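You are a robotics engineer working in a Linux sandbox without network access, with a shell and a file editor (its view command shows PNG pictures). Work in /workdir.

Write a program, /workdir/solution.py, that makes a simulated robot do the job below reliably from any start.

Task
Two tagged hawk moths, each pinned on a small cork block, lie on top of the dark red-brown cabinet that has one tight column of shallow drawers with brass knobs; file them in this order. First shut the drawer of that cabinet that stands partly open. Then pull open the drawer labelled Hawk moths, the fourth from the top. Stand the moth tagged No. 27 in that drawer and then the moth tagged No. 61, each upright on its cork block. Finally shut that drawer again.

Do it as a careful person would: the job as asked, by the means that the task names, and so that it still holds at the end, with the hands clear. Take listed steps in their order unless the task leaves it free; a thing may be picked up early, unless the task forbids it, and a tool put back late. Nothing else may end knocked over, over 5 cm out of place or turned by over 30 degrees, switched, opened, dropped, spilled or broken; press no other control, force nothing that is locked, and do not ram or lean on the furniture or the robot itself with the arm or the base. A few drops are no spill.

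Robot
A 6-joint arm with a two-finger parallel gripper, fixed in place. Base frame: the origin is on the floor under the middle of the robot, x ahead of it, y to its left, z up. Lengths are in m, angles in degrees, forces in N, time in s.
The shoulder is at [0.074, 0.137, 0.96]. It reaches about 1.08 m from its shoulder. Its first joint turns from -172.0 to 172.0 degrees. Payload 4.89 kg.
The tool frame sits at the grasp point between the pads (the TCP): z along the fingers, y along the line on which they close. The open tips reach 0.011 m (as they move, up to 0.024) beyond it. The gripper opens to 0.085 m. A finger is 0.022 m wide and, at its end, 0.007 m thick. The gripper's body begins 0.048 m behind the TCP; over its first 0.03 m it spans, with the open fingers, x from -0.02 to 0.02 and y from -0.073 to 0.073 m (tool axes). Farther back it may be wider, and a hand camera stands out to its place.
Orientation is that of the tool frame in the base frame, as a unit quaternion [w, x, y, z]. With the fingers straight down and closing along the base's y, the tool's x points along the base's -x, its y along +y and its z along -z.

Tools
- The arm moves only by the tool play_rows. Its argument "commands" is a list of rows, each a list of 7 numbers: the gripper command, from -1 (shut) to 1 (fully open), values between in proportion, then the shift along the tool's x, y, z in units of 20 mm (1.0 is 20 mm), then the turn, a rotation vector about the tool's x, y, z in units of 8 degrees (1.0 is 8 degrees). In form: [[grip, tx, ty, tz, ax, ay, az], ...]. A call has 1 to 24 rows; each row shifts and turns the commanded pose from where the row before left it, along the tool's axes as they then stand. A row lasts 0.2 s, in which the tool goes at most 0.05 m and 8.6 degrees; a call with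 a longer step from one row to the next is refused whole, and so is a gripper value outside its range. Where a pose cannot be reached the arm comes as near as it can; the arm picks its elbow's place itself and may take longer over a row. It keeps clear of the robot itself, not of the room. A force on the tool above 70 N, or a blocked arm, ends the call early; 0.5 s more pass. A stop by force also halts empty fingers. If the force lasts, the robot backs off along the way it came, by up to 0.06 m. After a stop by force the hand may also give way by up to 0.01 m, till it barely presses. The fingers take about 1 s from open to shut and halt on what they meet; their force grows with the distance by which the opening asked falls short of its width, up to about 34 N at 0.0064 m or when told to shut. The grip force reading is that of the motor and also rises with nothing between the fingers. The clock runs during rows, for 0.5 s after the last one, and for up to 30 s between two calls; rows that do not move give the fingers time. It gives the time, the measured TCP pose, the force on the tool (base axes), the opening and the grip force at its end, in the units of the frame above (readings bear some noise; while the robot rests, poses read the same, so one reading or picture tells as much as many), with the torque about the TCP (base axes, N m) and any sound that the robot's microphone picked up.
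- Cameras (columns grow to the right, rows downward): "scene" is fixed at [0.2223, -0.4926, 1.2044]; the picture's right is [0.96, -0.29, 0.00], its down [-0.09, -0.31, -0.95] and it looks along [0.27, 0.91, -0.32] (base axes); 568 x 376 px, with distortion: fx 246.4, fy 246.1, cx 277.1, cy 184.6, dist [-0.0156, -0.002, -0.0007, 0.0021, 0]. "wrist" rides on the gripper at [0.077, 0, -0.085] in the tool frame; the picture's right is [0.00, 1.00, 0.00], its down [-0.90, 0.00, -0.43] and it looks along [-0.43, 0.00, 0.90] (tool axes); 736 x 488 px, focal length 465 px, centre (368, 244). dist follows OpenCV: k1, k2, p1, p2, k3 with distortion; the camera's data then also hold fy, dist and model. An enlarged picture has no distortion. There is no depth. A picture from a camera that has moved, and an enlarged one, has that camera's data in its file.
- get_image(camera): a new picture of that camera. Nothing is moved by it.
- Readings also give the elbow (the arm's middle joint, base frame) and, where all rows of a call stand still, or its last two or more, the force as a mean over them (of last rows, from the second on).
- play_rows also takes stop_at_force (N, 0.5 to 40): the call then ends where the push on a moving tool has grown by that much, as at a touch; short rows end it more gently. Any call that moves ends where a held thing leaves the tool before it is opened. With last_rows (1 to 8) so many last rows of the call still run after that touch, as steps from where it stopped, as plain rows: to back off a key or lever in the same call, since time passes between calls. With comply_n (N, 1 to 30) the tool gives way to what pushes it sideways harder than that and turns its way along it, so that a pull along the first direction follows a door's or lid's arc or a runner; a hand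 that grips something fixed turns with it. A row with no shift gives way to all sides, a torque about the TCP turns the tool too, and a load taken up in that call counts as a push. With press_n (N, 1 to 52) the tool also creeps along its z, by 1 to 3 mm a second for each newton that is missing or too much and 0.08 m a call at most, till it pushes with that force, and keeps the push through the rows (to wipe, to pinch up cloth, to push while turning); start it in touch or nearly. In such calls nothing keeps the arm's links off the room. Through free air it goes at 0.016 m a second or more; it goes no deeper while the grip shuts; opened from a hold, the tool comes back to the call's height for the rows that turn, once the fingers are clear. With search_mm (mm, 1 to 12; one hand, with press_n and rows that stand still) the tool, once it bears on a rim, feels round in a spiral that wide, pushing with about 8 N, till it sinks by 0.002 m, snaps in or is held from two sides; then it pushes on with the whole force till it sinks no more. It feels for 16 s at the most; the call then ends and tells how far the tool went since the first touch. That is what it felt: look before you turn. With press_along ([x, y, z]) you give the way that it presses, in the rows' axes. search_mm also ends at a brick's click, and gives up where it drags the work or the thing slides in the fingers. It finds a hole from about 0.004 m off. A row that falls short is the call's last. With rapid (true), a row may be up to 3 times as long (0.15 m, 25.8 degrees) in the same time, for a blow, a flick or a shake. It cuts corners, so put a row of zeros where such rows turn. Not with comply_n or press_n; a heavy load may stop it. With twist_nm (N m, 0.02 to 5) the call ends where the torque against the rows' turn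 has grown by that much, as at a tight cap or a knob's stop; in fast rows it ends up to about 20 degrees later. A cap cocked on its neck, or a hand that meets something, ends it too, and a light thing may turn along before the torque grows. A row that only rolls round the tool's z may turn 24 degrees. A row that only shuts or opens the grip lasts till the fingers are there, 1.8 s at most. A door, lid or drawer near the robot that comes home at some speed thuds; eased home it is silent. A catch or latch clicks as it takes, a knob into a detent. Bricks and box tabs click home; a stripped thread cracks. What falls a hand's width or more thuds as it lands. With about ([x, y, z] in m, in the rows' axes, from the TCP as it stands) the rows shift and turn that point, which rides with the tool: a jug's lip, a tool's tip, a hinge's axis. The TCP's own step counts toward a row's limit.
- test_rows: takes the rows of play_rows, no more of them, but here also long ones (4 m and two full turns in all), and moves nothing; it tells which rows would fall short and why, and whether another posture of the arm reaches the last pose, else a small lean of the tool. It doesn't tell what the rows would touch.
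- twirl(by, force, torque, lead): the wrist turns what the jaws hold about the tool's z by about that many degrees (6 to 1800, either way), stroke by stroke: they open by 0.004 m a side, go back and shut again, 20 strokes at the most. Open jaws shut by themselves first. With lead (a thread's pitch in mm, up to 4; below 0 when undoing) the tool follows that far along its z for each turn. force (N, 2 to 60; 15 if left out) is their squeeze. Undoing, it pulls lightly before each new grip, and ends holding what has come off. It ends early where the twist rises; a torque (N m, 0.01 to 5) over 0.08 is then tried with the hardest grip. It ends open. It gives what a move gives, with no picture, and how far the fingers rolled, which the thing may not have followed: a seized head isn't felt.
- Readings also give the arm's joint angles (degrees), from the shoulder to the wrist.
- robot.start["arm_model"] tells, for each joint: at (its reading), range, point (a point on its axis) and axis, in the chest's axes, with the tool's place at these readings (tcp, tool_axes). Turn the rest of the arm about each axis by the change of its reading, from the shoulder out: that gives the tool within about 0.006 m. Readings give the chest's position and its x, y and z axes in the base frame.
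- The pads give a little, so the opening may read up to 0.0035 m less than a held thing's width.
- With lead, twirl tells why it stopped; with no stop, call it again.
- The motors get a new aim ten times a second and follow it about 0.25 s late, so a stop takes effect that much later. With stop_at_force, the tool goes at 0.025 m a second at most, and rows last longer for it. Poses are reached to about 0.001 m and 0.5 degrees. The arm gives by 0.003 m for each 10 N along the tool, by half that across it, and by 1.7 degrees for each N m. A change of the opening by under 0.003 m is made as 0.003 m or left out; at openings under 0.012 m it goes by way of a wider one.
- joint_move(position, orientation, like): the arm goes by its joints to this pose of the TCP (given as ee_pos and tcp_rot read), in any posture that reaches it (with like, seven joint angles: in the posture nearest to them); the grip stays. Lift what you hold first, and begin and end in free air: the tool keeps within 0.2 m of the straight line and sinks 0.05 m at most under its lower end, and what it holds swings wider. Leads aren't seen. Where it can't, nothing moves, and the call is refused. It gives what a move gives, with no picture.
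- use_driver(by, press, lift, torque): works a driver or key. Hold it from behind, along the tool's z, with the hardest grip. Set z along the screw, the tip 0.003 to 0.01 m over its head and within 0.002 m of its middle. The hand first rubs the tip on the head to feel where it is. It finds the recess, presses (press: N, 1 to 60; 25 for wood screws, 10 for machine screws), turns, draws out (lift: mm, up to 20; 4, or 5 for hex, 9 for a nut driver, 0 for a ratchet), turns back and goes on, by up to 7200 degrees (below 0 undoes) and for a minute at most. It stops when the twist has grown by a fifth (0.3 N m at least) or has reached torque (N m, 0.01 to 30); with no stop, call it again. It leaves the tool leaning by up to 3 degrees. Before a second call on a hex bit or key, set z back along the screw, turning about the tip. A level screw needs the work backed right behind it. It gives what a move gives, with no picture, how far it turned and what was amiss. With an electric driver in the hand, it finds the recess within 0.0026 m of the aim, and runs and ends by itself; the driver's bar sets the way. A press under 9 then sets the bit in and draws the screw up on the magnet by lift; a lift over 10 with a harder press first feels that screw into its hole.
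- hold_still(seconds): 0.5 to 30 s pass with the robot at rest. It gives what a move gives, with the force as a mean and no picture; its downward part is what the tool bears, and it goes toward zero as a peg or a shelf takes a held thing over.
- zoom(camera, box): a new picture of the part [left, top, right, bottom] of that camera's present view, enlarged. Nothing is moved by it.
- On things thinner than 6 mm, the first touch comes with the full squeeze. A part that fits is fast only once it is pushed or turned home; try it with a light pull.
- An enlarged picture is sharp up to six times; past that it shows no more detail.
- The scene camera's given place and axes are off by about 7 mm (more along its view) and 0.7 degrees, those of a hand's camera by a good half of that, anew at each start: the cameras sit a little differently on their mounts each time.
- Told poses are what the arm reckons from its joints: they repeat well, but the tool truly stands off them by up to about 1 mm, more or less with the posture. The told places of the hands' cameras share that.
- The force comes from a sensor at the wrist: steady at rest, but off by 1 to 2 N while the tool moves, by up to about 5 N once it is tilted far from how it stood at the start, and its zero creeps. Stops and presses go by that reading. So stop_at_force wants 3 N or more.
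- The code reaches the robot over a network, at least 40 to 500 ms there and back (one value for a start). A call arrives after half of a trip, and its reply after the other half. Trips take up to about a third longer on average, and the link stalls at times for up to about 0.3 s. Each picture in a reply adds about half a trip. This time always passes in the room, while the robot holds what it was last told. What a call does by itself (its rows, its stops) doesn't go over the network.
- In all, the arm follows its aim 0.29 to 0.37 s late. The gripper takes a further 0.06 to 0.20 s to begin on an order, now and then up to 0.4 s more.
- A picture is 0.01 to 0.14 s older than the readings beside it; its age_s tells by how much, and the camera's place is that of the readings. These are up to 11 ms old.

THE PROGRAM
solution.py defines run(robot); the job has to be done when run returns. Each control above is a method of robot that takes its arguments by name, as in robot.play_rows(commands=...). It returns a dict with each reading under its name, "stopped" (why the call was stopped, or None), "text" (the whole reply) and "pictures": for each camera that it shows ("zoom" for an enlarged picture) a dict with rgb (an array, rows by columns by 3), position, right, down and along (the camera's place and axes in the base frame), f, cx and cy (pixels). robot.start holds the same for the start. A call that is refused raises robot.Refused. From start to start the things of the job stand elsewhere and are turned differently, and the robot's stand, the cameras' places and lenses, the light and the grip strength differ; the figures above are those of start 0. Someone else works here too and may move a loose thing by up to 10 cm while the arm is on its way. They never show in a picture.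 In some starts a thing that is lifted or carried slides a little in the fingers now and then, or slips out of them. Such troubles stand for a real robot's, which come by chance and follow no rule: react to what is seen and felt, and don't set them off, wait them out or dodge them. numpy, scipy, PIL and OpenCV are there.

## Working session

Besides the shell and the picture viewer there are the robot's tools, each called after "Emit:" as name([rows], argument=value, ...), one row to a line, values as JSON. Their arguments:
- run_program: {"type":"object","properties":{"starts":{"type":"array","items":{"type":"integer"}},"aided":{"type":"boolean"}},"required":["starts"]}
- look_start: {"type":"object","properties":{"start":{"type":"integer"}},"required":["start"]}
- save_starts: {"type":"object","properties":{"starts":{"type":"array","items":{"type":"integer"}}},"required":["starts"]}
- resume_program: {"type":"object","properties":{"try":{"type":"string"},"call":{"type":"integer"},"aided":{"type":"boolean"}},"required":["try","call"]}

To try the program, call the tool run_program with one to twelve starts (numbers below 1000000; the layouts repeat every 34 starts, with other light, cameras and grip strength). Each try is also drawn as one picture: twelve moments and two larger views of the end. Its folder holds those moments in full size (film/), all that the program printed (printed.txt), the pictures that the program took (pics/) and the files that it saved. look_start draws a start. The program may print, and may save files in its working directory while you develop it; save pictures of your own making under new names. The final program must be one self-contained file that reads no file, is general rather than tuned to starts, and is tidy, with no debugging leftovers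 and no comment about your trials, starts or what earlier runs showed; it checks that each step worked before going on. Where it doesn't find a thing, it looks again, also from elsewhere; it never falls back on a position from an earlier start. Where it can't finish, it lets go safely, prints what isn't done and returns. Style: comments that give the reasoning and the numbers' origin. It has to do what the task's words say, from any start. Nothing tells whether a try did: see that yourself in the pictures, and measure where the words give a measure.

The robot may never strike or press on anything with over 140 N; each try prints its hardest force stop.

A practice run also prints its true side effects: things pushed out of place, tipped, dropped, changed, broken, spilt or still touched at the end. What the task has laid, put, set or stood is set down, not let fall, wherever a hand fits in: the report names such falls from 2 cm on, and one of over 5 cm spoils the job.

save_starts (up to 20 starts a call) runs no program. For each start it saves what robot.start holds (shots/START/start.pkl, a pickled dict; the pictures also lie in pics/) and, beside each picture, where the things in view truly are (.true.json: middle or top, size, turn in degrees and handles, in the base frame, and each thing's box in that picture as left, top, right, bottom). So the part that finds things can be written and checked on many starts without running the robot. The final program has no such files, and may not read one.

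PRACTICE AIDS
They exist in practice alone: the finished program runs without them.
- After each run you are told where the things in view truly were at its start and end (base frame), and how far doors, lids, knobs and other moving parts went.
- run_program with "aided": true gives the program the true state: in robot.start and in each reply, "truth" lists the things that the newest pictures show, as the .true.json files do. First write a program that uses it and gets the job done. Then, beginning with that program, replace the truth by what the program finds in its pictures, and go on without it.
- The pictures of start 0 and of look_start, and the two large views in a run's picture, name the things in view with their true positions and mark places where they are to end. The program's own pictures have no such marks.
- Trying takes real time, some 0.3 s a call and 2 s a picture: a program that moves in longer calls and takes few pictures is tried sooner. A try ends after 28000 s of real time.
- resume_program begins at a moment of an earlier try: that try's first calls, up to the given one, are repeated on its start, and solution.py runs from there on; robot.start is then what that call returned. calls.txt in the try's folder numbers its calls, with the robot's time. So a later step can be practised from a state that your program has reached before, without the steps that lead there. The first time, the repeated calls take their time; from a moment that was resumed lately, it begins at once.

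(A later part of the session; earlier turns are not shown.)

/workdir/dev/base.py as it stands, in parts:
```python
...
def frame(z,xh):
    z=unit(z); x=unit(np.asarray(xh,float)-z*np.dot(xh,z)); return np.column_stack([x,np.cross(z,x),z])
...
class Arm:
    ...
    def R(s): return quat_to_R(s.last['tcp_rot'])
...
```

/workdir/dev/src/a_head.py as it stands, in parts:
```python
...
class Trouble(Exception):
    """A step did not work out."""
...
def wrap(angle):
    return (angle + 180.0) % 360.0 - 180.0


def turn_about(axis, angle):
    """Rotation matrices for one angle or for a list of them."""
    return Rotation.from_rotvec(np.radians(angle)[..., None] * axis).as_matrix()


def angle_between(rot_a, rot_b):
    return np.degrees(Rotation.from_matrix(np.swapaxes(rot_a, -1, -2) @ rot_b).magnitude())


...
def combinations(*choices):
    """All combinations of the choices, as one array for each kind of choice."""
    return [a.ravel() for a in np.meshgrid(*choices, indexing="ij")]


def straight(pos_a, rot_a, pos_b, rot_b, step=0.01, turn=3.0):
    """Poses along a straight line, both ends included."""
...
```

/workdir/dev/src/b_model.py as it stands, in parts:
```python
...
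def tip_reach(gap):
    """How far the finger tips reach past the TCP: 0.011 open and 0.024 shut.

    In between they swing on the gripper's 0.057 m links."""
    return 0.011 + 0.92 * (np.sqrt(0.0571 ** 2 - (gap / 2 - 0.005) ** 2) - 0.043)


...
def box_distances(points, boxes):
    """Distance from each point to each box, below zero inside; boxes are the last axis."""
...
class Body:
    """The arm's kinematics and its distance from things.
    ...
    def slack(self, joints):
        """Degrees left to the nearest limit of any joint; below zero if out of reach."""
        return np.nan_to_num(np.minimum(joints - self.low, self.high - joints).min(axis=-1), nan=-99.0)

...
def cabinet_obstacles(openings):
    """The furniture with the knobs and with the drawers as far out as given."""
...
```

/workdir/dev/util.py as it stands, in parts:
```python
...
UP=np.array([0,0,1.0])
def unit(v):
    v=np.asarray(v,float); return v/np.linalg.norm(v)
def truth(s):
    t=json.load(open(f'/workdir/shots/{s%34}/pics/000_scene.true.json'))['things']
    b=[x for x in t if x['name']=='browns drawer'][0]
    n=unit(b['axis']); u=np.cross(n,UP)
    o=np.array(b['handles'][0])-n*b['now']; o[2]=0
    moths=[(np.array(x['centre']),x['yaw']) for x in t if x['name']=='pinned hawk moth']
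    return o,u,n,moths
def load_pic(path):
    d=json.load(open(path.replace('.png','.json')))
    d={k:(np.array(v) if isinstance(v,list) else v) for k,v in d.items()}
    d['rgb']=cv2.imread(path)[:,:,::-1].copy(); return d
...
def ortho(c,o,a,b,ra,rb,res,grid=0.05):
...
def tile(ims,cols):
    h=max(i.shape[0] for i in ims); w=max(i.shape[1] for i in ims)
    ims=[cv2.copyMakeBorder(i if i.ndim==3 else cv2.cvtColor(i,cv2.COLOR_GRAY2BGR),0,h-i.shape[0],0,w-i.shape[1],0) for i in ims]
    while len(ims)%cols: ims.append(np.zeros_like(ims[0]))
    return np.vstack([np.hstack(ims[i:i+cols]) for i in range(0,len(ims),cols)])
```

```bash
cd /workdir/dev && cat > src/c_arm.py <<'E'
# ---------------------------------------------------------------- moving

class Arm:
    """Moves the tool by rows and knows where it is, in the work frame."""

    def __init__(self, robot):
        self.robot, self.body = robot, Body(robot.start)
        self.reading = robot.start
        self.grip = 1.0
        self.aim = self._told_pose()        # the commanded pose, which rows go on from
        self.random = np.random.default_rng(0)

    def _told_pose(self):
        w, x, y, z = self.reading["tcp_rot"]
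        return np.array(self.reading["ee_pos"]), Rotation.from_quat([x, y, z, w]).as_matrix()

    def _to_work(self, pos, rot):
        return (pos - self.body.origin) @ self.body.axes, self.body.axes.T @ rot

    def pose(self):
        return self._to_work(*self._told_pose())

    def aimed_pose(self):
        return self._to_work(*self.aim)

    def joints(self):
        return np.delete(self.reading["joint angles"], 2)       # the third is no joint

    def force(self):
        return np.array(self.reading["ft_force"]) @ self.body.axes

    def gap(self):
        return self.reading["finger_gap"]

    def set_gap(self, gap):
        self.grip = float(np.clip(2 * gap / FULL_GAP - 1, -1, 1))
        self.reading = self.robot.play_rows(commands=[[self.grip, 0, 0, 0, 0, 0, 0]])

    def rest(self, seconds=0.5):
        self.reading = self.robot.hold_still(seconds=seconds)

    def _rows(self, positions, rots):
        """Rows from the commanded pose through poses, and these poses in the base frame."""
        pos = np.vstack([self.aim[0], positions @ self.body.axes.T + self.body.origin])
        rot = np.concatenate([self.aim[1][None], self.body.axes @ rots])
        shifts = np.einsum("nij,ni->nj", rot[:-1], np.diff(pos, axis=0)) / 0.02
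        turns = Rotation.from_matrix(np.swapaxes(rot[:-1], 1, 2) @ rot[1:]).as_rotvec(degrees=True) / 8
        return np.column_stack([np.full(len(shifts), self.grip), shifts, turns]).tolist(), pos, rot

    def follow(self, positions, rots, **options):
        """Go through poses, one a row.  Gives the reason if the move ended early."""
        for first in range(0, len(positions), 24):
            rows, pos, rot = self._rows(positions[first:first + 24], rots[first:first + 24])
            self.reading = self.robot.play_rows(commands=rows, **options)
            if self.reading["stopped"]:
                self.aim = self._told_pose()
                return self.reading["stopped"]
            self.aim = pos[-1], rot[-1]
        return None

    def line(self, pos, rot=None, speed=0.12, **options):
        """Go straight, at a speed in m/s.  Gives the reason if the move ended early."""
        start, start_rot = self.aimed_pose()
        positions, rots = straight(start, start_rot, pos, start_rot if rot is None else rot, 0.2 * speed, 6.0)
        return self.follow(positions[1:], rots[1:], **options)

    def shift(self, by, speed=0.12, **options):
        return self.line(self.aimed_pose()[0] + by, speed=speed, **options)

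    def settle(self, pos, rot):
        """In free air, take out what is left of the error, down to the arm's own 1 mm."""
        for _ in range(2):
            now, now_rot = self.pose()
            if np.linalg.norm(now - pos) < 0.001 and angle_between(now_rot, rot) < 0.5:
                return
            self.aim = self._told_pose()
            self.line(pos, rot)

    def go(self, goal, obstacles):
        """Go to a posture by a way that is clear of the obstacles."""
        for _ in range(3):
            way = self._route(goal, obstacles)
            if way is None:
                continue
            # A row may go 0.05 m and 8.6 degrees; stay a fifth below that.
            stopped = None
            for start, end in zip(way, way[1:]):
                pos, rot = self.body.pose(np.linspace(start, end, 21))
                count = 20 * max(np.linalg.norm(np.diff(pos, axis=0), axis=1).max() / 0.036,
                                 angle_between(rot[:-1], rot[1:]).max() / 6.5, np.abs(end - start).max() / 140)
                stopped = stopped or self.follow(*self.body.pose(np.linspace(start, end, int(count) + 2)[1:]))
            if not stopped and np.abs(self.joints() - goal).max() < 10:
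                return
            print("A move ended early:", stopped)
            self.aim = self._told_pose()
        raise Trouble("found no clear way for the arm")

    def _route(self, goal, obstacles):
        """Postures from here to the goal with free straight lines between them, or None.

        Two random trees grow toward each other; then corners are cut."""
        body, gap = self.body, self.gap()
        start = np.clip(self.joints(), body.low, body.high)
        ends = np.array([start, goal])
        at_ends = body.clearance(ends, gap, obstacles) - 0.002

        def free(a, b):
            # Keep 0.02 m for the corners that the lagging arm cuts; less near a tight end.
            joints = np.linspace(a, b, int(np.abs(b - a).max() / 1.5) + 2)
            away = np.abs(joints[:, None] - ends).max(axis=2)
            need = np.minimum(0.02, (at_ends + 0.0006 * away).min(axis=1))
            return bool(np.all(body.clearance(joints, gap, obstacles) >= need))

        way = [start, goal] if free(start, goal) else None
        trees = [[start]], [[goal]]         # each node is kept as the whole way to it
        for attempt in range(600):
            if way:
                break
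            grown, other = trees[attempt % 2], trees[1 - attempt % 2]
            spread = 15 + attempt / 12
            target = start + self.random.random() * (goal - start) + self.random.normal(0, spread, 6)
            branch = min(grown, key=lambda nodes: np.linalg.norm(nodes[-1] - target))
            step = np.clip(target, body.low + 1, body.high - 1) - branch[-1]
            node = branch[-1] + step * min(1, self.random.uniform(8, 40) / np.abs(step).max())
            if free(branch[-1], node):
                grown.append(branch + [node])
                facing = min(other, key=lambda nodes: np.linalg.norm(nodes[-1] - node))
                if free(node, facing[-1]):
                    way = (grown[-1] + facing[::-1])[::-1 if attempt % 2 else 1]
        if way is None:
            return None
        short = [0]
        while short[-1] < len(way) - 1:
            short.append(next((i for i in range(len(way) - 1, short[-1] + 1, -1)
                               if free(way[short[-1]], way[i])), short[-1] + 1))
        return [way[i] for i in short]


E
cat > src/d_plan.py <<'E'
# ---------------------------------------------------------------- choosing poses

Block = namedtuple("Block", "foot yaw")             # middle of its underside; its turn
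Stroke = namedtuple("Stroke", "pos rot")            # TCP pose with the drawer shut
Transfer = namedtuple("Transfer", "width gap before grasp rot way after spot")


def block_axes(block):
    return turn_about(UP, block.yaw)


def block_obstacle(block):
    return np.array([*(block.foot + UP * PIN_Z / 2), *BLOCK[:2] / 2, PIN_Z / 2, block.yaw])


def block_balls():
    """Balls (x, y, z, radius) in a specimen's own frame that cover it."""
    xs, ys = combinations([-0.022, 0, 0.022], [-0.018, 0, 0.018])
    return np.array([(x, y, 0.006, 0.0085) for x, y in zip(xs, ys)] + [(0, 0, WING_Z, PIN_Z - WING_Z)])


def strain(body, joints, clearance):
    """Cost of postures for coming near things or near the joints' limits."""
    return 60 * np.maximum(0.025 - clearance, 0) + 0.04 * np.maximum(15 - body.slack(joints), 0)


def in_line_of_sight(eyes, points, obstacles):
    """For each eye: whether nothing stands between it and the points."""
    share = np.linspace(0.03, 0.95, 40)[:, None, None, None]
    rays = points + share * (eyes[:, None] - points)
    return box_distances(rays, list(obstacles.values())).min(axis=(0, 2, 3)) > 0


def plan_view(arm, obstacles, points, eyes, costs, roll=None):
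    """The best posture for seeing the points from one of the eyes, or None.

    The points must lie in the picture and beside or above the open fingers.  A roll,
    if given, is the wanted turn of the picture; 0 has it upside down."""
    eye, rolls, tip, pan = combinations(np.arange(len(eyes)), np.arange(-180, 180, 20.0), [-14, 0, 14], [-20, 0, 20])
    ahead = unit(points.mean(axis=0) - eyes)[eye]
    right = unit(np.cross(UP - 0.01 * OUT, ahead))
    camera = np.stack([right, np.cross(ahead, right), ahead], axis=-1)
    camera = camera @ turn_about(UP, rolls) @ turn_about(ALONG, tip) @ turn_about(OUT, pan)
    seen = (points - eyes[eye, None]) @ camera
    across, down = np.abs(seen[..., 0]) / seen[..., 2], seen[..., 1] / seen[..., 2]
    framed = ((across < 0.72) & (np.abs(down) < 0.46) & ((down < 0.12) | (across < 0.27))).all(axis=1)
    rot = camera @ CAMERA_AXES.T
    joints = arm.body.joints(eyes[eye] - rot @ CAMERA_AT, rot)
    cost = costs[eye] + 0.003 * np.abs(joints - arm.joints()).max(axis=1) + 0.004 * np.hypot(tip, pan)
    if roll is not None:
        cost += 0.015 * np.abs(wrap(rolls - roll))
    usable = np.flatnonzero(framed & (arm.body.slack(joints) > 1))
    for batch in np.array_split(usable[np.argsort(cost[usable])], len(usable) // 400 + 1):
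        clearance = arm.body.clearance(joints[batch], FULL_GAP, obstacles)
        total = np.where(clearance > 0.012, cost[batch] + strain(arm.body, joints[batch], clearance), np.inf)
        if np.isfinite(total).any():
            return joints[batch[np.argmin(total)]]
    return None


def eyes_around(middle, distances, bearings, heights):
    """Places around a point: bearing 0 is along x, height is the angle over the level."""
    distance, bearing, height = combinations(distances, np.radians(bearings), np.radians(heights))
    way = np.stack([np.cos(height) * np.cos(bearing), np.cos(height) * np.sin(bearing), np.sin(height)], axis=-1)
    return middle + distance[:, None] * way


def best_stroke(arm, index, openings, span, pos, rot, gap, cost):
    """Of TCP poses for a shut drawer, the best that can ride with it over the span."""
    alive, worst = np.arange(len(pos)), np.zeros(len(pos))
    touching = ("cabinet", ("front", index), ("knob", index))
    states = [(span[0], -0.05 * rot[:, :, 2]), (span[1], -0.05 * rot[:, :, 2])]
    states += [(out, 0) for out in np.linspace(*span, 7)]
    for out, backed_off in states:
        state = np.array(openings, float)
        state[index] = out
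        joints = arm.body.joints((pos + out * OUT + backed_off)[alive], rot[alive])
        clearance = arm.body.clearance(joints, gap, cabinet_obstacles(state), touching)
        worst[alive] = np.maximum(worst[alive], strain(arm.body, joints, clearance))
        alive = alive[(clearance > 0.006) & (arm.body.slack(joints) > 1)]
    for i in alive[np.argsort((cost + worst)[alive])]:
        joints = arm.body.joints(pos[i] + np.linspace(*span, 20)[:, None] * OUT, rot[i])
        if np.abs(np.diff(joints, axis=0)).max() < 15:
            return Stroke(pos[i], rot[i])
    return None


def plan_push(arm, index, openings, span):
    """Shut finger tips on the drawer's front, beside the knob."""
    x, yaw, pitch, roll = combinations([-0.05, 0.05], np.arange(-45, 46, 15.0), np.arange(0, 61, 10.0),
                                       np.arange(0, 360, 30.0))
    rot = turn_about(UP, yaw) @ turn_about(ALONG, 90 + pitch) @ turn_about(UP, roll)
    tip = tip_reach(0)
    pos = x[:, None] * ALONG + DRAWER_Z[index] * UP - tip * rot[:, :, 2]
    # The two tips together are 0.022 by 0.015 m; their foremost corner meets the front.
    pos[:, 1] = FRONT_Y + np.abs(rot[:, 1]) @ [0.011, 0.0075, tip]
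    slant = np.degrees(np.arccos(-rot[:, 1, 2]))
    travel = np.abs(arm.body.joints(pos + span[0] * OUT, rot) - arm.joints()).max(axis=1)
    cost = (slant / 50) ** 2 + 0.004 * travel
    keep = slant < 63
    return best_stroke(arm, index, openings, span, pos[keep], rot[keep], 0.0, cost[keep])


def plan_pull(arm, index, openings, span, gap):
    """Pads on the rim of the knob's head: they close at a right angle to its stem."""
    roll, slant = combinations(np.arange(0, 360, 10.0), np.arange(-60, 61, 5.0))
    rot = turn_about(OUT, roll) @ turn_about(ALONG, 90.0) @ turn_about(OUT, slant)
    # As deep as leaves 0.004 m between the tips' corner and the drawer's front.
    depth = (-FRONT_Y - 0.004 - 0.011 * np.abs(rot[:, 1, 0])) / -rot[:, 1, 2]
    pos = DRAWER_Z[index] * UP + (depth - tip_reach(2 * KNOB_RADIUS))[:, None] * rot[:, :, 2]
    travel = np.abs(arm.body.joints(pos + span[0] * OUT, rot) - arm.joints()).max(axis=1)
    return best_stroke(arm, index, openings, span, pos, rot, gap, (slant / 50) ** 2 + 0.004 * travel)


def grasps(body, block, obstacles, support):
    """Ways to take a block by two opposite sides, the best first.

    The fingers close level, and lean about that line where reach or room asks for it."""
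    side, skew, lean, slide, spare = combinations([0, 90, 180, 270], [-7, 0, 7], np.arange(-55, 56, 5.0),
                                                  [-0.01, 0, 0.01], [0.010, 0.022])
    width = np.where(side % 180 == 0, BLOCK[1], BLOCK[0])
    gap = width + spare + 0.0004 * np.abs(skew)
    level = turn_about(UP, block.yaw + side + skew)
    rot = level @ turn_about(OUT, 180 + lean)
    # The tips' lowest corner ends 0.002 m over the support; the part of the pads
    # that is beside the block is centred on it.
    x, back = combinations(np.linspace(-0.011, 0.011, 9), np.linspace(0, 0.02, 11))
    pad = x[:, None] * rot[:, None, :, 0] + (tip_reach(width)[:, None] - back)[..., None] * rot[:, None, :, 2]
    height = 0.002 - pad[..., 2].min(axis=1)
    beside = (pad[..., 2] + height[:, None] < BLOCK[2])[..., None]
    pos = block.foot + slide[:, None] * level[:, :, 0] - (pad * beside).sum(axis=1) / beside.sum(axis=1)
    pos[:, 2] = block.foot[2] + height
    before = pos + 0.07 * unit(UP - rot[:, :, 2])
    cost = (lean / 45) ** 2 + np.abs(skew) / 14 + 30 * np.abs(slide) + 25 * (0.022 - spare) + 0.15 * (side % 180 > 0)
    for opening in np.unique(gap):
        mine = np.flatnonzero(gap == opening)
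        worst = np.zeros(len(mine))
        for share in (0, 0.3, 0.65, 1):
            joints = body.joints(pos[mine] + share * (before - pos)[mine], rot[mine])
            clearance = body.clearance(joints, opening, obstacles, (support,))
            fits = (clearance > 0.003) & (body.slack(joints) > 1)
            mine, worst = mine[fits], np.maximum(worst, strain(body, joints, clearance))[fits]
        failed = np.setdiff1d(np.flatnonzero(gap == opening), mine)
        cost[mine] += worst
        cost[failed] = np.inf
    return [(width[i], gap[i], before[i], pos[i], rot[i]) for i in np.argsort(cost) if np.isfinite(cost[i])]


def carried(block, pos, rot, feet, yaws):
    """The TCP poses at which a block, gripped from pos and rot, has these feet and turns."""
    spin = turn_about(UP, yaws - block.yaw)
    return feet + spin @ (pos - block.foot), spin @ rot


def plan_carry(body, block, spot, pos, rot, width, load, obstacles, supports):
    """TCP poses, one a row, that take the block level from its place to just over the spot."""
    lift = (PIN_Z + 0.012) * UP
    high = max(block.foot[2], spot.foot[2]) + lift[2]
    first, last = block.foot + lift, spot.foot + 0.012 * UP
    over = spot.foot + (FLOOR_DROP + RIM_RISE + 0.02) * UP
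    turn = wrap(spot.yaw - block.yaw)
    for whole, out, aside, share in itertools.product((turn, turn - np.copysign(360, turn)), (None, 0.06, 0.12, 0.2),
                                                      (0, -0.05), (0, 1, 0.5)):
        if abs(whole) > 270 or (out is None and (aside or share)):
            continue
        corners = [(*block.foot, 0), (*first, 0)]
        if out is not None:
            corners.append((first[0] + aside, out, max(high, over[2]), share * whole))
        corners = np.array(corners + [(*over, whole), (*last, whole)])
        # 0.018 m and 5 degrees a row: slow enough for the arm to keep to the corners.
        steps = np.diff(corners, axis=0)
        counts = np.maximum(np.linalg.norm(steps[:, :3], axis=1) / 0.018, np.abs(steps[:, 3]) / 5).astype(int) + 2
        way = np.vstack([np.linspace(a, b, n)[1:] for a, b, n in zip(corners, corners[1:], counts)])
        positions, rots = carried(block, pos, rot, way[:, :3], block.yaw + way[:, 3])
        joints = body.joints(positions, rots)
        if body.slack(joints).min() < 1 or np.abs(np.diff(joints, axis=0)).max() > 14:
            continue
        near = np.minimum(np.linalg.norm(way[:, :3] - block.foot, axis=1), np.linalg.norm(way[:, :3] - spot.foot, axis=1))
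        need = np.minimum(0.003 + 0.12 * np.maximum(near - 0.04, 0), 0.015)
        if np.all(body.clearance(joints, width, obstacles, load=load) >= need):
            return positions, rots
    return None


def plan_transfer(body, block, support, spots, spot_support, obstacles):
    """A grasp, a way and a spot that suit each other, or None.

    Spots are rows of x, y, z, turn and cost; obstacles do not include the block."""
    balls = block_balls()
    for width, gap, before, pos, rot in grasps(body, block, obstacles, support)[:60]:
        load = np.column_stack([(block.foot + balls[:, :3] @ block_axes(block).T - pos) @ rot, balls[:, 3]])
        ends, end_rots = carried(block, pos, rot, spots[:, :3], spots[:, 3])
        afters = ends + 0.07 * unit(UP - end_rots[:, :, 2])
        alive, cost = np.arange(len(spots)), spots[:, 4].copy()
        for share in (0, 0.5, 1):
            joints = body.joints((ends + share * (afters - ends))[alive], end_rots[alive])
            clearance = body.clearance(joints, width + 0.016, obstacles, (spot_support,))
            cost[alive] += strain(body, joints, clearance) / 2
            alive = alive[(clearance > 0.006) & (body.slack(joints) > 1)]
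        for i in alive[np.argsort(cost[alive])][:40:4]:
            spot = Block(spots[i, :3], spots[i, 3])
            way = plan_carry(body, block, spot, pos, rot, width, load, obstacles, (support, spot_support))
            if way is not None:
                return Transfer(width, gap, before, pos, rot, way, afters[i] - ends[i], spot)
    return None


def free_spots(xs, ys, z, yaws, yaw_costs, obstacles, support):
    """Places for a block as rows of x, y, z, turn and cost; roomy ones cost least."""
    x, y, turn = combinations(xs, ys, np.arange(len(yaws)))
    feet = np.column_stack([x, y, np.full(len(x), z)])
    balls = block_balls()
    outline = feet[:, None] + balls[:, :3] @ np.swapaxes(turn_about(UP, yaws[turn]), 1, 2)
    others = [thing for name, thing in obstacles.items() if name != support]
    room = (box_distances(outline, others) - balls[:, 3:]).min(axis=(1, 2))
    cost = yaw_costs[turn] + 60 * np.maximum(0.028 - room, 0)
    return np.column_stack([feet, yaws[turn], cost])[room > 0.006]


E
cat > offline.py <<'E'
import pickle,time,sys
exec(''.join(open(f'src/{f}.py').read() for f in ['a_head','b_model','c_arm','d_plan']))
import util
class Fake:
    def __init__(s,start): s.start=start
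def setup(s):
    st=pickle.load(open(f'../shots/{s}/start.pkl','rb')); o,u,n,m=util.truth(s)
    arm=Arm(Fake(st)); arm.body.origin=o; arm.body.axes=np.column_stack([u,n,UP])
    yaw=np.degrees(np.arctan2(u[1],u[0]))
    bl=[Block(np.array([(c-o)@u,(c-o)@n,TOP_Z]),wrap(y-yaw)) for c,y in m]
    return arm,bl
def setq(arm,q): arm.reading=dict(arm.reading); arm.reading['joint angles']=list(np.insert(q,2,0))
def lean(R): return np.degrees(np.arccos(-R[2,2]))
if __name__=='__main__':
  for s in map(int,sys.argv[1:] or range(34)):
    arm,bl=setup(s); b=arm.body; t=time.time()
    op=np.zeros(12); op[2]=0.12
    P=plan_push(arm,2,op,(0.12,0)); op[2]=0
    if P: setq(arm,b.joints(P.pos+0.05*OUT,P.rot))
    Q=plan_pull(arm,3,op,(0,0.335),0.046); op[3]=0.335
    P2=plan_push(arm,3,op,(0.335,0))
    sl=lambda S: 'NONE' if S is None else '%2.0f'%np.degrees(np.arccos(-S.rot[1,2]))
    out=f'{s} push {sl(P)} pull {sl(Q)} shut {sl(P2)} t {time.time()-t:.1f} |'
    ob=cabinet_obstacles(op)
    for k,(x,y) in enumerate([(x,y) for x in (-0.2,-0.08,0.02,0.13,0.21) for y in (-0.128,-0.222)]): ob['c',k]=block_obstacle(Block(np.array([x,y+0.335,0.614]),180))
    yaws=np.arange(0,360,30.0)
    spots=free_spots(np.arange(-0.22,0.221,0.02),np.arange(0.02,0.3,0.01),0.614,yaws,np.where(yaws==180,0,np.where(yaws%90==0,0.3,0.6)),ob,('floor',3))
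    for i in (0,1):
        t=time.time(); o2=dict(ob); o2['other']=block_obstacle(bl[1-i])
        T=plan_transfer(b,bl[i],'cabinet',spots,('floor',3),o2)
        if T is None: out+=f' NONE({len(grasps(b,bl[i],o2,"cabinet"))})'
        else:
            q=b.joints(T.grasp,T.rot)
            out+=f' lean {lean(T.rot):2.0f} w {T.width:.3f} gap {T.gap:.3f} cl {b.clearance(q,T.gap,o2,("cabinet",))[0]:.3f} spot {T.spot.foot[:2].round(2)} {T.spot.yaw:3.0f} n {len(T.way[0])}'
        out+=f' t {time.time()-t:.1f} |'
    print(out,len(spots),flush=True)
E
time python3 offline.py
```

```text
0 push 30 pull 35 shut 25 t 1.3 | lean 15 w 0.048 gap 0.070 cl 0.025 spot [-0.14  0.04] 270 n 28 t 0.5 | NONE(252) t 43.5 | 764
1 push 30 pull 35 shut 33 t 1.0 | NONE(125) t 33.1 | lean 35 w 0.048 gap 0.070 cl 0.023 spot [-0.14  0.04] 270 n 37 t 0.1 | 764
2 push 30 pull 35 shut 33 t 0.6 | NONE(48) t 5.8 | lean 25 w 0.056 gap 0.078 cl 0.022 spot [-0.14  0.04]   0 n 33 t 0.1 | 764
3 push 30 pull 30 shut 40 t 0.4 | lean 25 w 0.056 gap 0.078 cl 0.024 spot [-0.1   0.03]   0 n 28 t 0.3 | NONE(14) t 2.1 | 764
4 push 20 pull 30 shut 33 t 0.8 | lean 40 w 0.048 gap 0.070 cl 0.022 spot [-0.14  0.03] 270 n 37 t 0.1 | NONE(88) t 29.1 | 764
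5 push 30 pull 35 shut 33 t 0.6 | NONE(68) t 7.5 | lean 20 w 0.048 gap 0.070 cl 0.028 spot [-0.14  0.04] 270 n 32 t 0.2 | 764
6 push 20 pull 30 shut 25 t 0.6 | lean 15 w 0.056 gap 0.078 cl 0.028 spot [-0.14  0.04] 180 n 28 t 0.3 | lean 40 w 0.056 gap 0.078 cl 0.020 spot [-0.14  0.04]   0 n 37 t 0.1 | 764
7 push 30 pull 35 shut 40 t 0.7 | NONE(0) t 0.3 | lean  5 w 0.056 gap 0.078 cl 0.020 spot [-0.14  0.26] 180 n 55 t 0.3 | 764
8 push 30 pull 30 shut 42 t 0.8 | lean 20 w 0.048 gap 0.070 cl 0.018 spot [-0.14  0.04]  90 n 38 t 0.4 | NONE(0) t 0.3 | 764
9 push 30 pull 30 shut 42 t 0.8 | NONE(79) t 24.0 | lean 20 w 0.056 gap 0.078 cl 0.008 spot [-0.14  0.26] 180 n 47 t 0.2 | 764
10 push 30 pull 30 shut 33 t 0.8 | lean 10 w 0.056 gap 0.078 cl 0.022 spot [-0.14  0.04]   0 n 28 t 0.3 | NONE(0) t 0.2 | 764
11 push 30 pull 35 shut 33 t 0.6 | NONE(0) t 0.2 | lean 20 w 0.048 gap 0.070 cl 0.021 spot [-0.14  0.04]  90 n 28 t 0.3 | 764
12 push 30 pull 30 shut 33 t 0.6 | NONE(0) t 0.3 | lean 15 w 0.048 gap 0.070 cl 0.032 spot [-0.14  0.04] 270 n 29 t 0.3 | 764
13 push 33 pull 30 shut 30 t 0.3 | lean 30 w 0.056 gap 0.081 cl 0.012 spot [-0.16  0.03] 180 n 39 t 0.2 | NONE(44) t 24.1 | 764
14 push 20 pull 35 shut 30 t 0.5 | lean 20 w 0.056 gap 0.078 cl 0.005 spot [-0.16  0.03] 180 n 31 t 0.3 | NONE(0) t 0.2 | 764
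15 push 20 pull 40 shut 36 t 0.6 | NONE(38) t 5.9 | lean 15 w 0.056 gap 0.078 cl 0.025 spot [-0.14  0.04]   0 n 29 t 0.2 | 764
16 push 20 pull 30 shut 33 t 0.7 | lean  0 w 0.048 gap 0.070 cl 0.027 spot [-0.14  0.26]  90 n 33 t 0.5 | NONE(24) t 4.3 | 764
17 push 30 pull 35 shut 40 t 0.5 | lean  5 w 0.048 gap 0.070 cl 0.043 spot [-0.14  0.06]  90 n 30 t 0.7 | NONE(20) t 14.1 | 764
18 push 30 pull 35 shut 33 t 0.7 | lean 30 w 0.056 gap 0.081 cl 0.027 spot [-0.16  0.03] 180 n 34 t 0.2 | NONE(100) t 15.2 | 764
19 push 30 pull 30 shut 30 t 0.5 | lean 25 w 0.048 gap 0.070 cl 0.027 spot [-0.14  0.04]  90 n 32 t 0.3 | NONE(4) t 0.9 | 764
20 push 30 pull 35 shut 33 t 0.8 | lean 40 w 0.056 gap 0.081 cl 0.023 spot [-0.16  0.03] 180 n 37 t 0.3 | NONE(0) t 0.2 | 764
21 push 30 pull 30 shut 42 t 0.5 | lean 15 w 0.056 gap 0.078 cl 0.029 spot [-0.14  0.04] 180 n 27 t 0.3 | NONE(0) t 0.2 | 764
22 push 30 pull 30 shut 30 t 1.0 | NONE(0) t 0.1 | lean 10 w 0.048 gap 0.070 cl 0.028 spot [-0.14  0.05]  90 n 32 t 0.3 | 764
23 push 20 pull 30 shut 25 t 0.6 | lean  5 w 0.048 gap 0.070 cl 0.019 spot [-0.14  0.26]  90 n 34 t 0.2 | lean 20 w 0.048 gap 0.070 cl 0.015 spot [-0.14  0.04]  90 n 35 t 0.3 | 764
24 push 30 pull 35 shut 33 t 1.2 | lean 40 w 0.056 gap 0.078 cl 0.009 spot [-0.14  0.03]   0 n 37 t 0.1 | NONE(73) t 28.6 | 764
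25 push 30 pull 30 shut 42 t 0.6 | NONE(464) t 38.4 | lean 25 w 0.048 gap 0.070 cl 0.022 spot [-0.14  0.04]  90 n 38 t 0.3 | 764
26 push 30 pull 30 shut 42 t 0.6 | NONE(159) t 39.5 | lean 30 w 0.056 gap 0.078 cl 0.033 spot [-0.14  0.03]   0 n 38 t 0.4 | 764
27 push 20 pull 35 shut 25 t 0.8 | NONE(2) t 0.1 | NONE(0) t 0.1 | 764
28 push 30 pull 35 shut 33 t 0.7 | NONE(163) t 37.1 | NONE(0) t 0.2 | 764
29 push 20 pull 35 shut 25 t 0.6 | NONE(71) t 25.5 | lean 25 w 0.048 gap 0.070 cl 0.013 spot [-0.14  0.04]  90 n 35 t 0.2 | 764
30 push 20 pull 40 shut 36 t 0.6 | NONE(0) t 0.1 | lean 10 w 0.056 gap 0.078 cl 0.034 spot [-0.14  0.26] 180 n 36 t 0.3 | 764
31 push 30 pull 30 shut 25 t 0.9 | NONE(10) t 2.2 | lean 45 w 0.056 gap 0.081 cl 0.005 spot [-0.16  0.03]   0 n 39 t 0.1 | 764
32 push 30 pull 30 shut 30 t 0.9 | lean  0 w 0.056 gap 0.078 cl 0.032 spot [-0.14  0.26] 180 n 32 t 0.5 | NONE(43) t 28.6 | 764
33 push 30 pull 30 shut 42 t 0.4 | lean  5 w 0.048 gap 0.070 cl 0.025 spot [-0.14  0.06] 270 n 31 t 0.2 | NONE(10) t 4.4 | 764<string>:527: RuntimeWarning: invalid value encountered in arccos

real	7m35.645s
user	7m32.273s
sys	0m3.152s
```

```bash
cd /workdir/dev && cat > t6.py <<'E'
from util import *
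ims=[]
for s,y in [(28,-0.26),(17,-0.26),(6,-0.18)]:
    o,u,n,m=truth(s); c=load_pic(f'/workdir/shots/{s}/pics/000_scene.png')
    ims.append(ortho(c,o+n*y,u,UP,(-0.3,-0.7),(1.28,0.85),0.001))
for s,x in [(7,-0.53),(29,-0.5)]:
    o,u,n,m=truth(s); c=load_pic(f'/workdir/shots/{s}/pics/000_scene.png')
    ims.append(ortho(c,o+u*x,n,UP,(-0.03,-0.43),(1.28,0.85),0.001))
for s,x in [(30,-0.06),(10,-0.06),(7,-0.06)]:
    o,u,n,m=truth(s); c=load_pic(f'/workdir/shots/{s}/pics/000_scene.png')
    ims.append(ortho(c,o+u*x,n,UP,(0.0,-0.2),(1.085,0.87),0.0005,0.02))
cv2.imwrite('t.png',(255*(tile(ims,4)/255)**0.7).astype('u1'))
E
python3 t6.py
```

```text
(no output)
```

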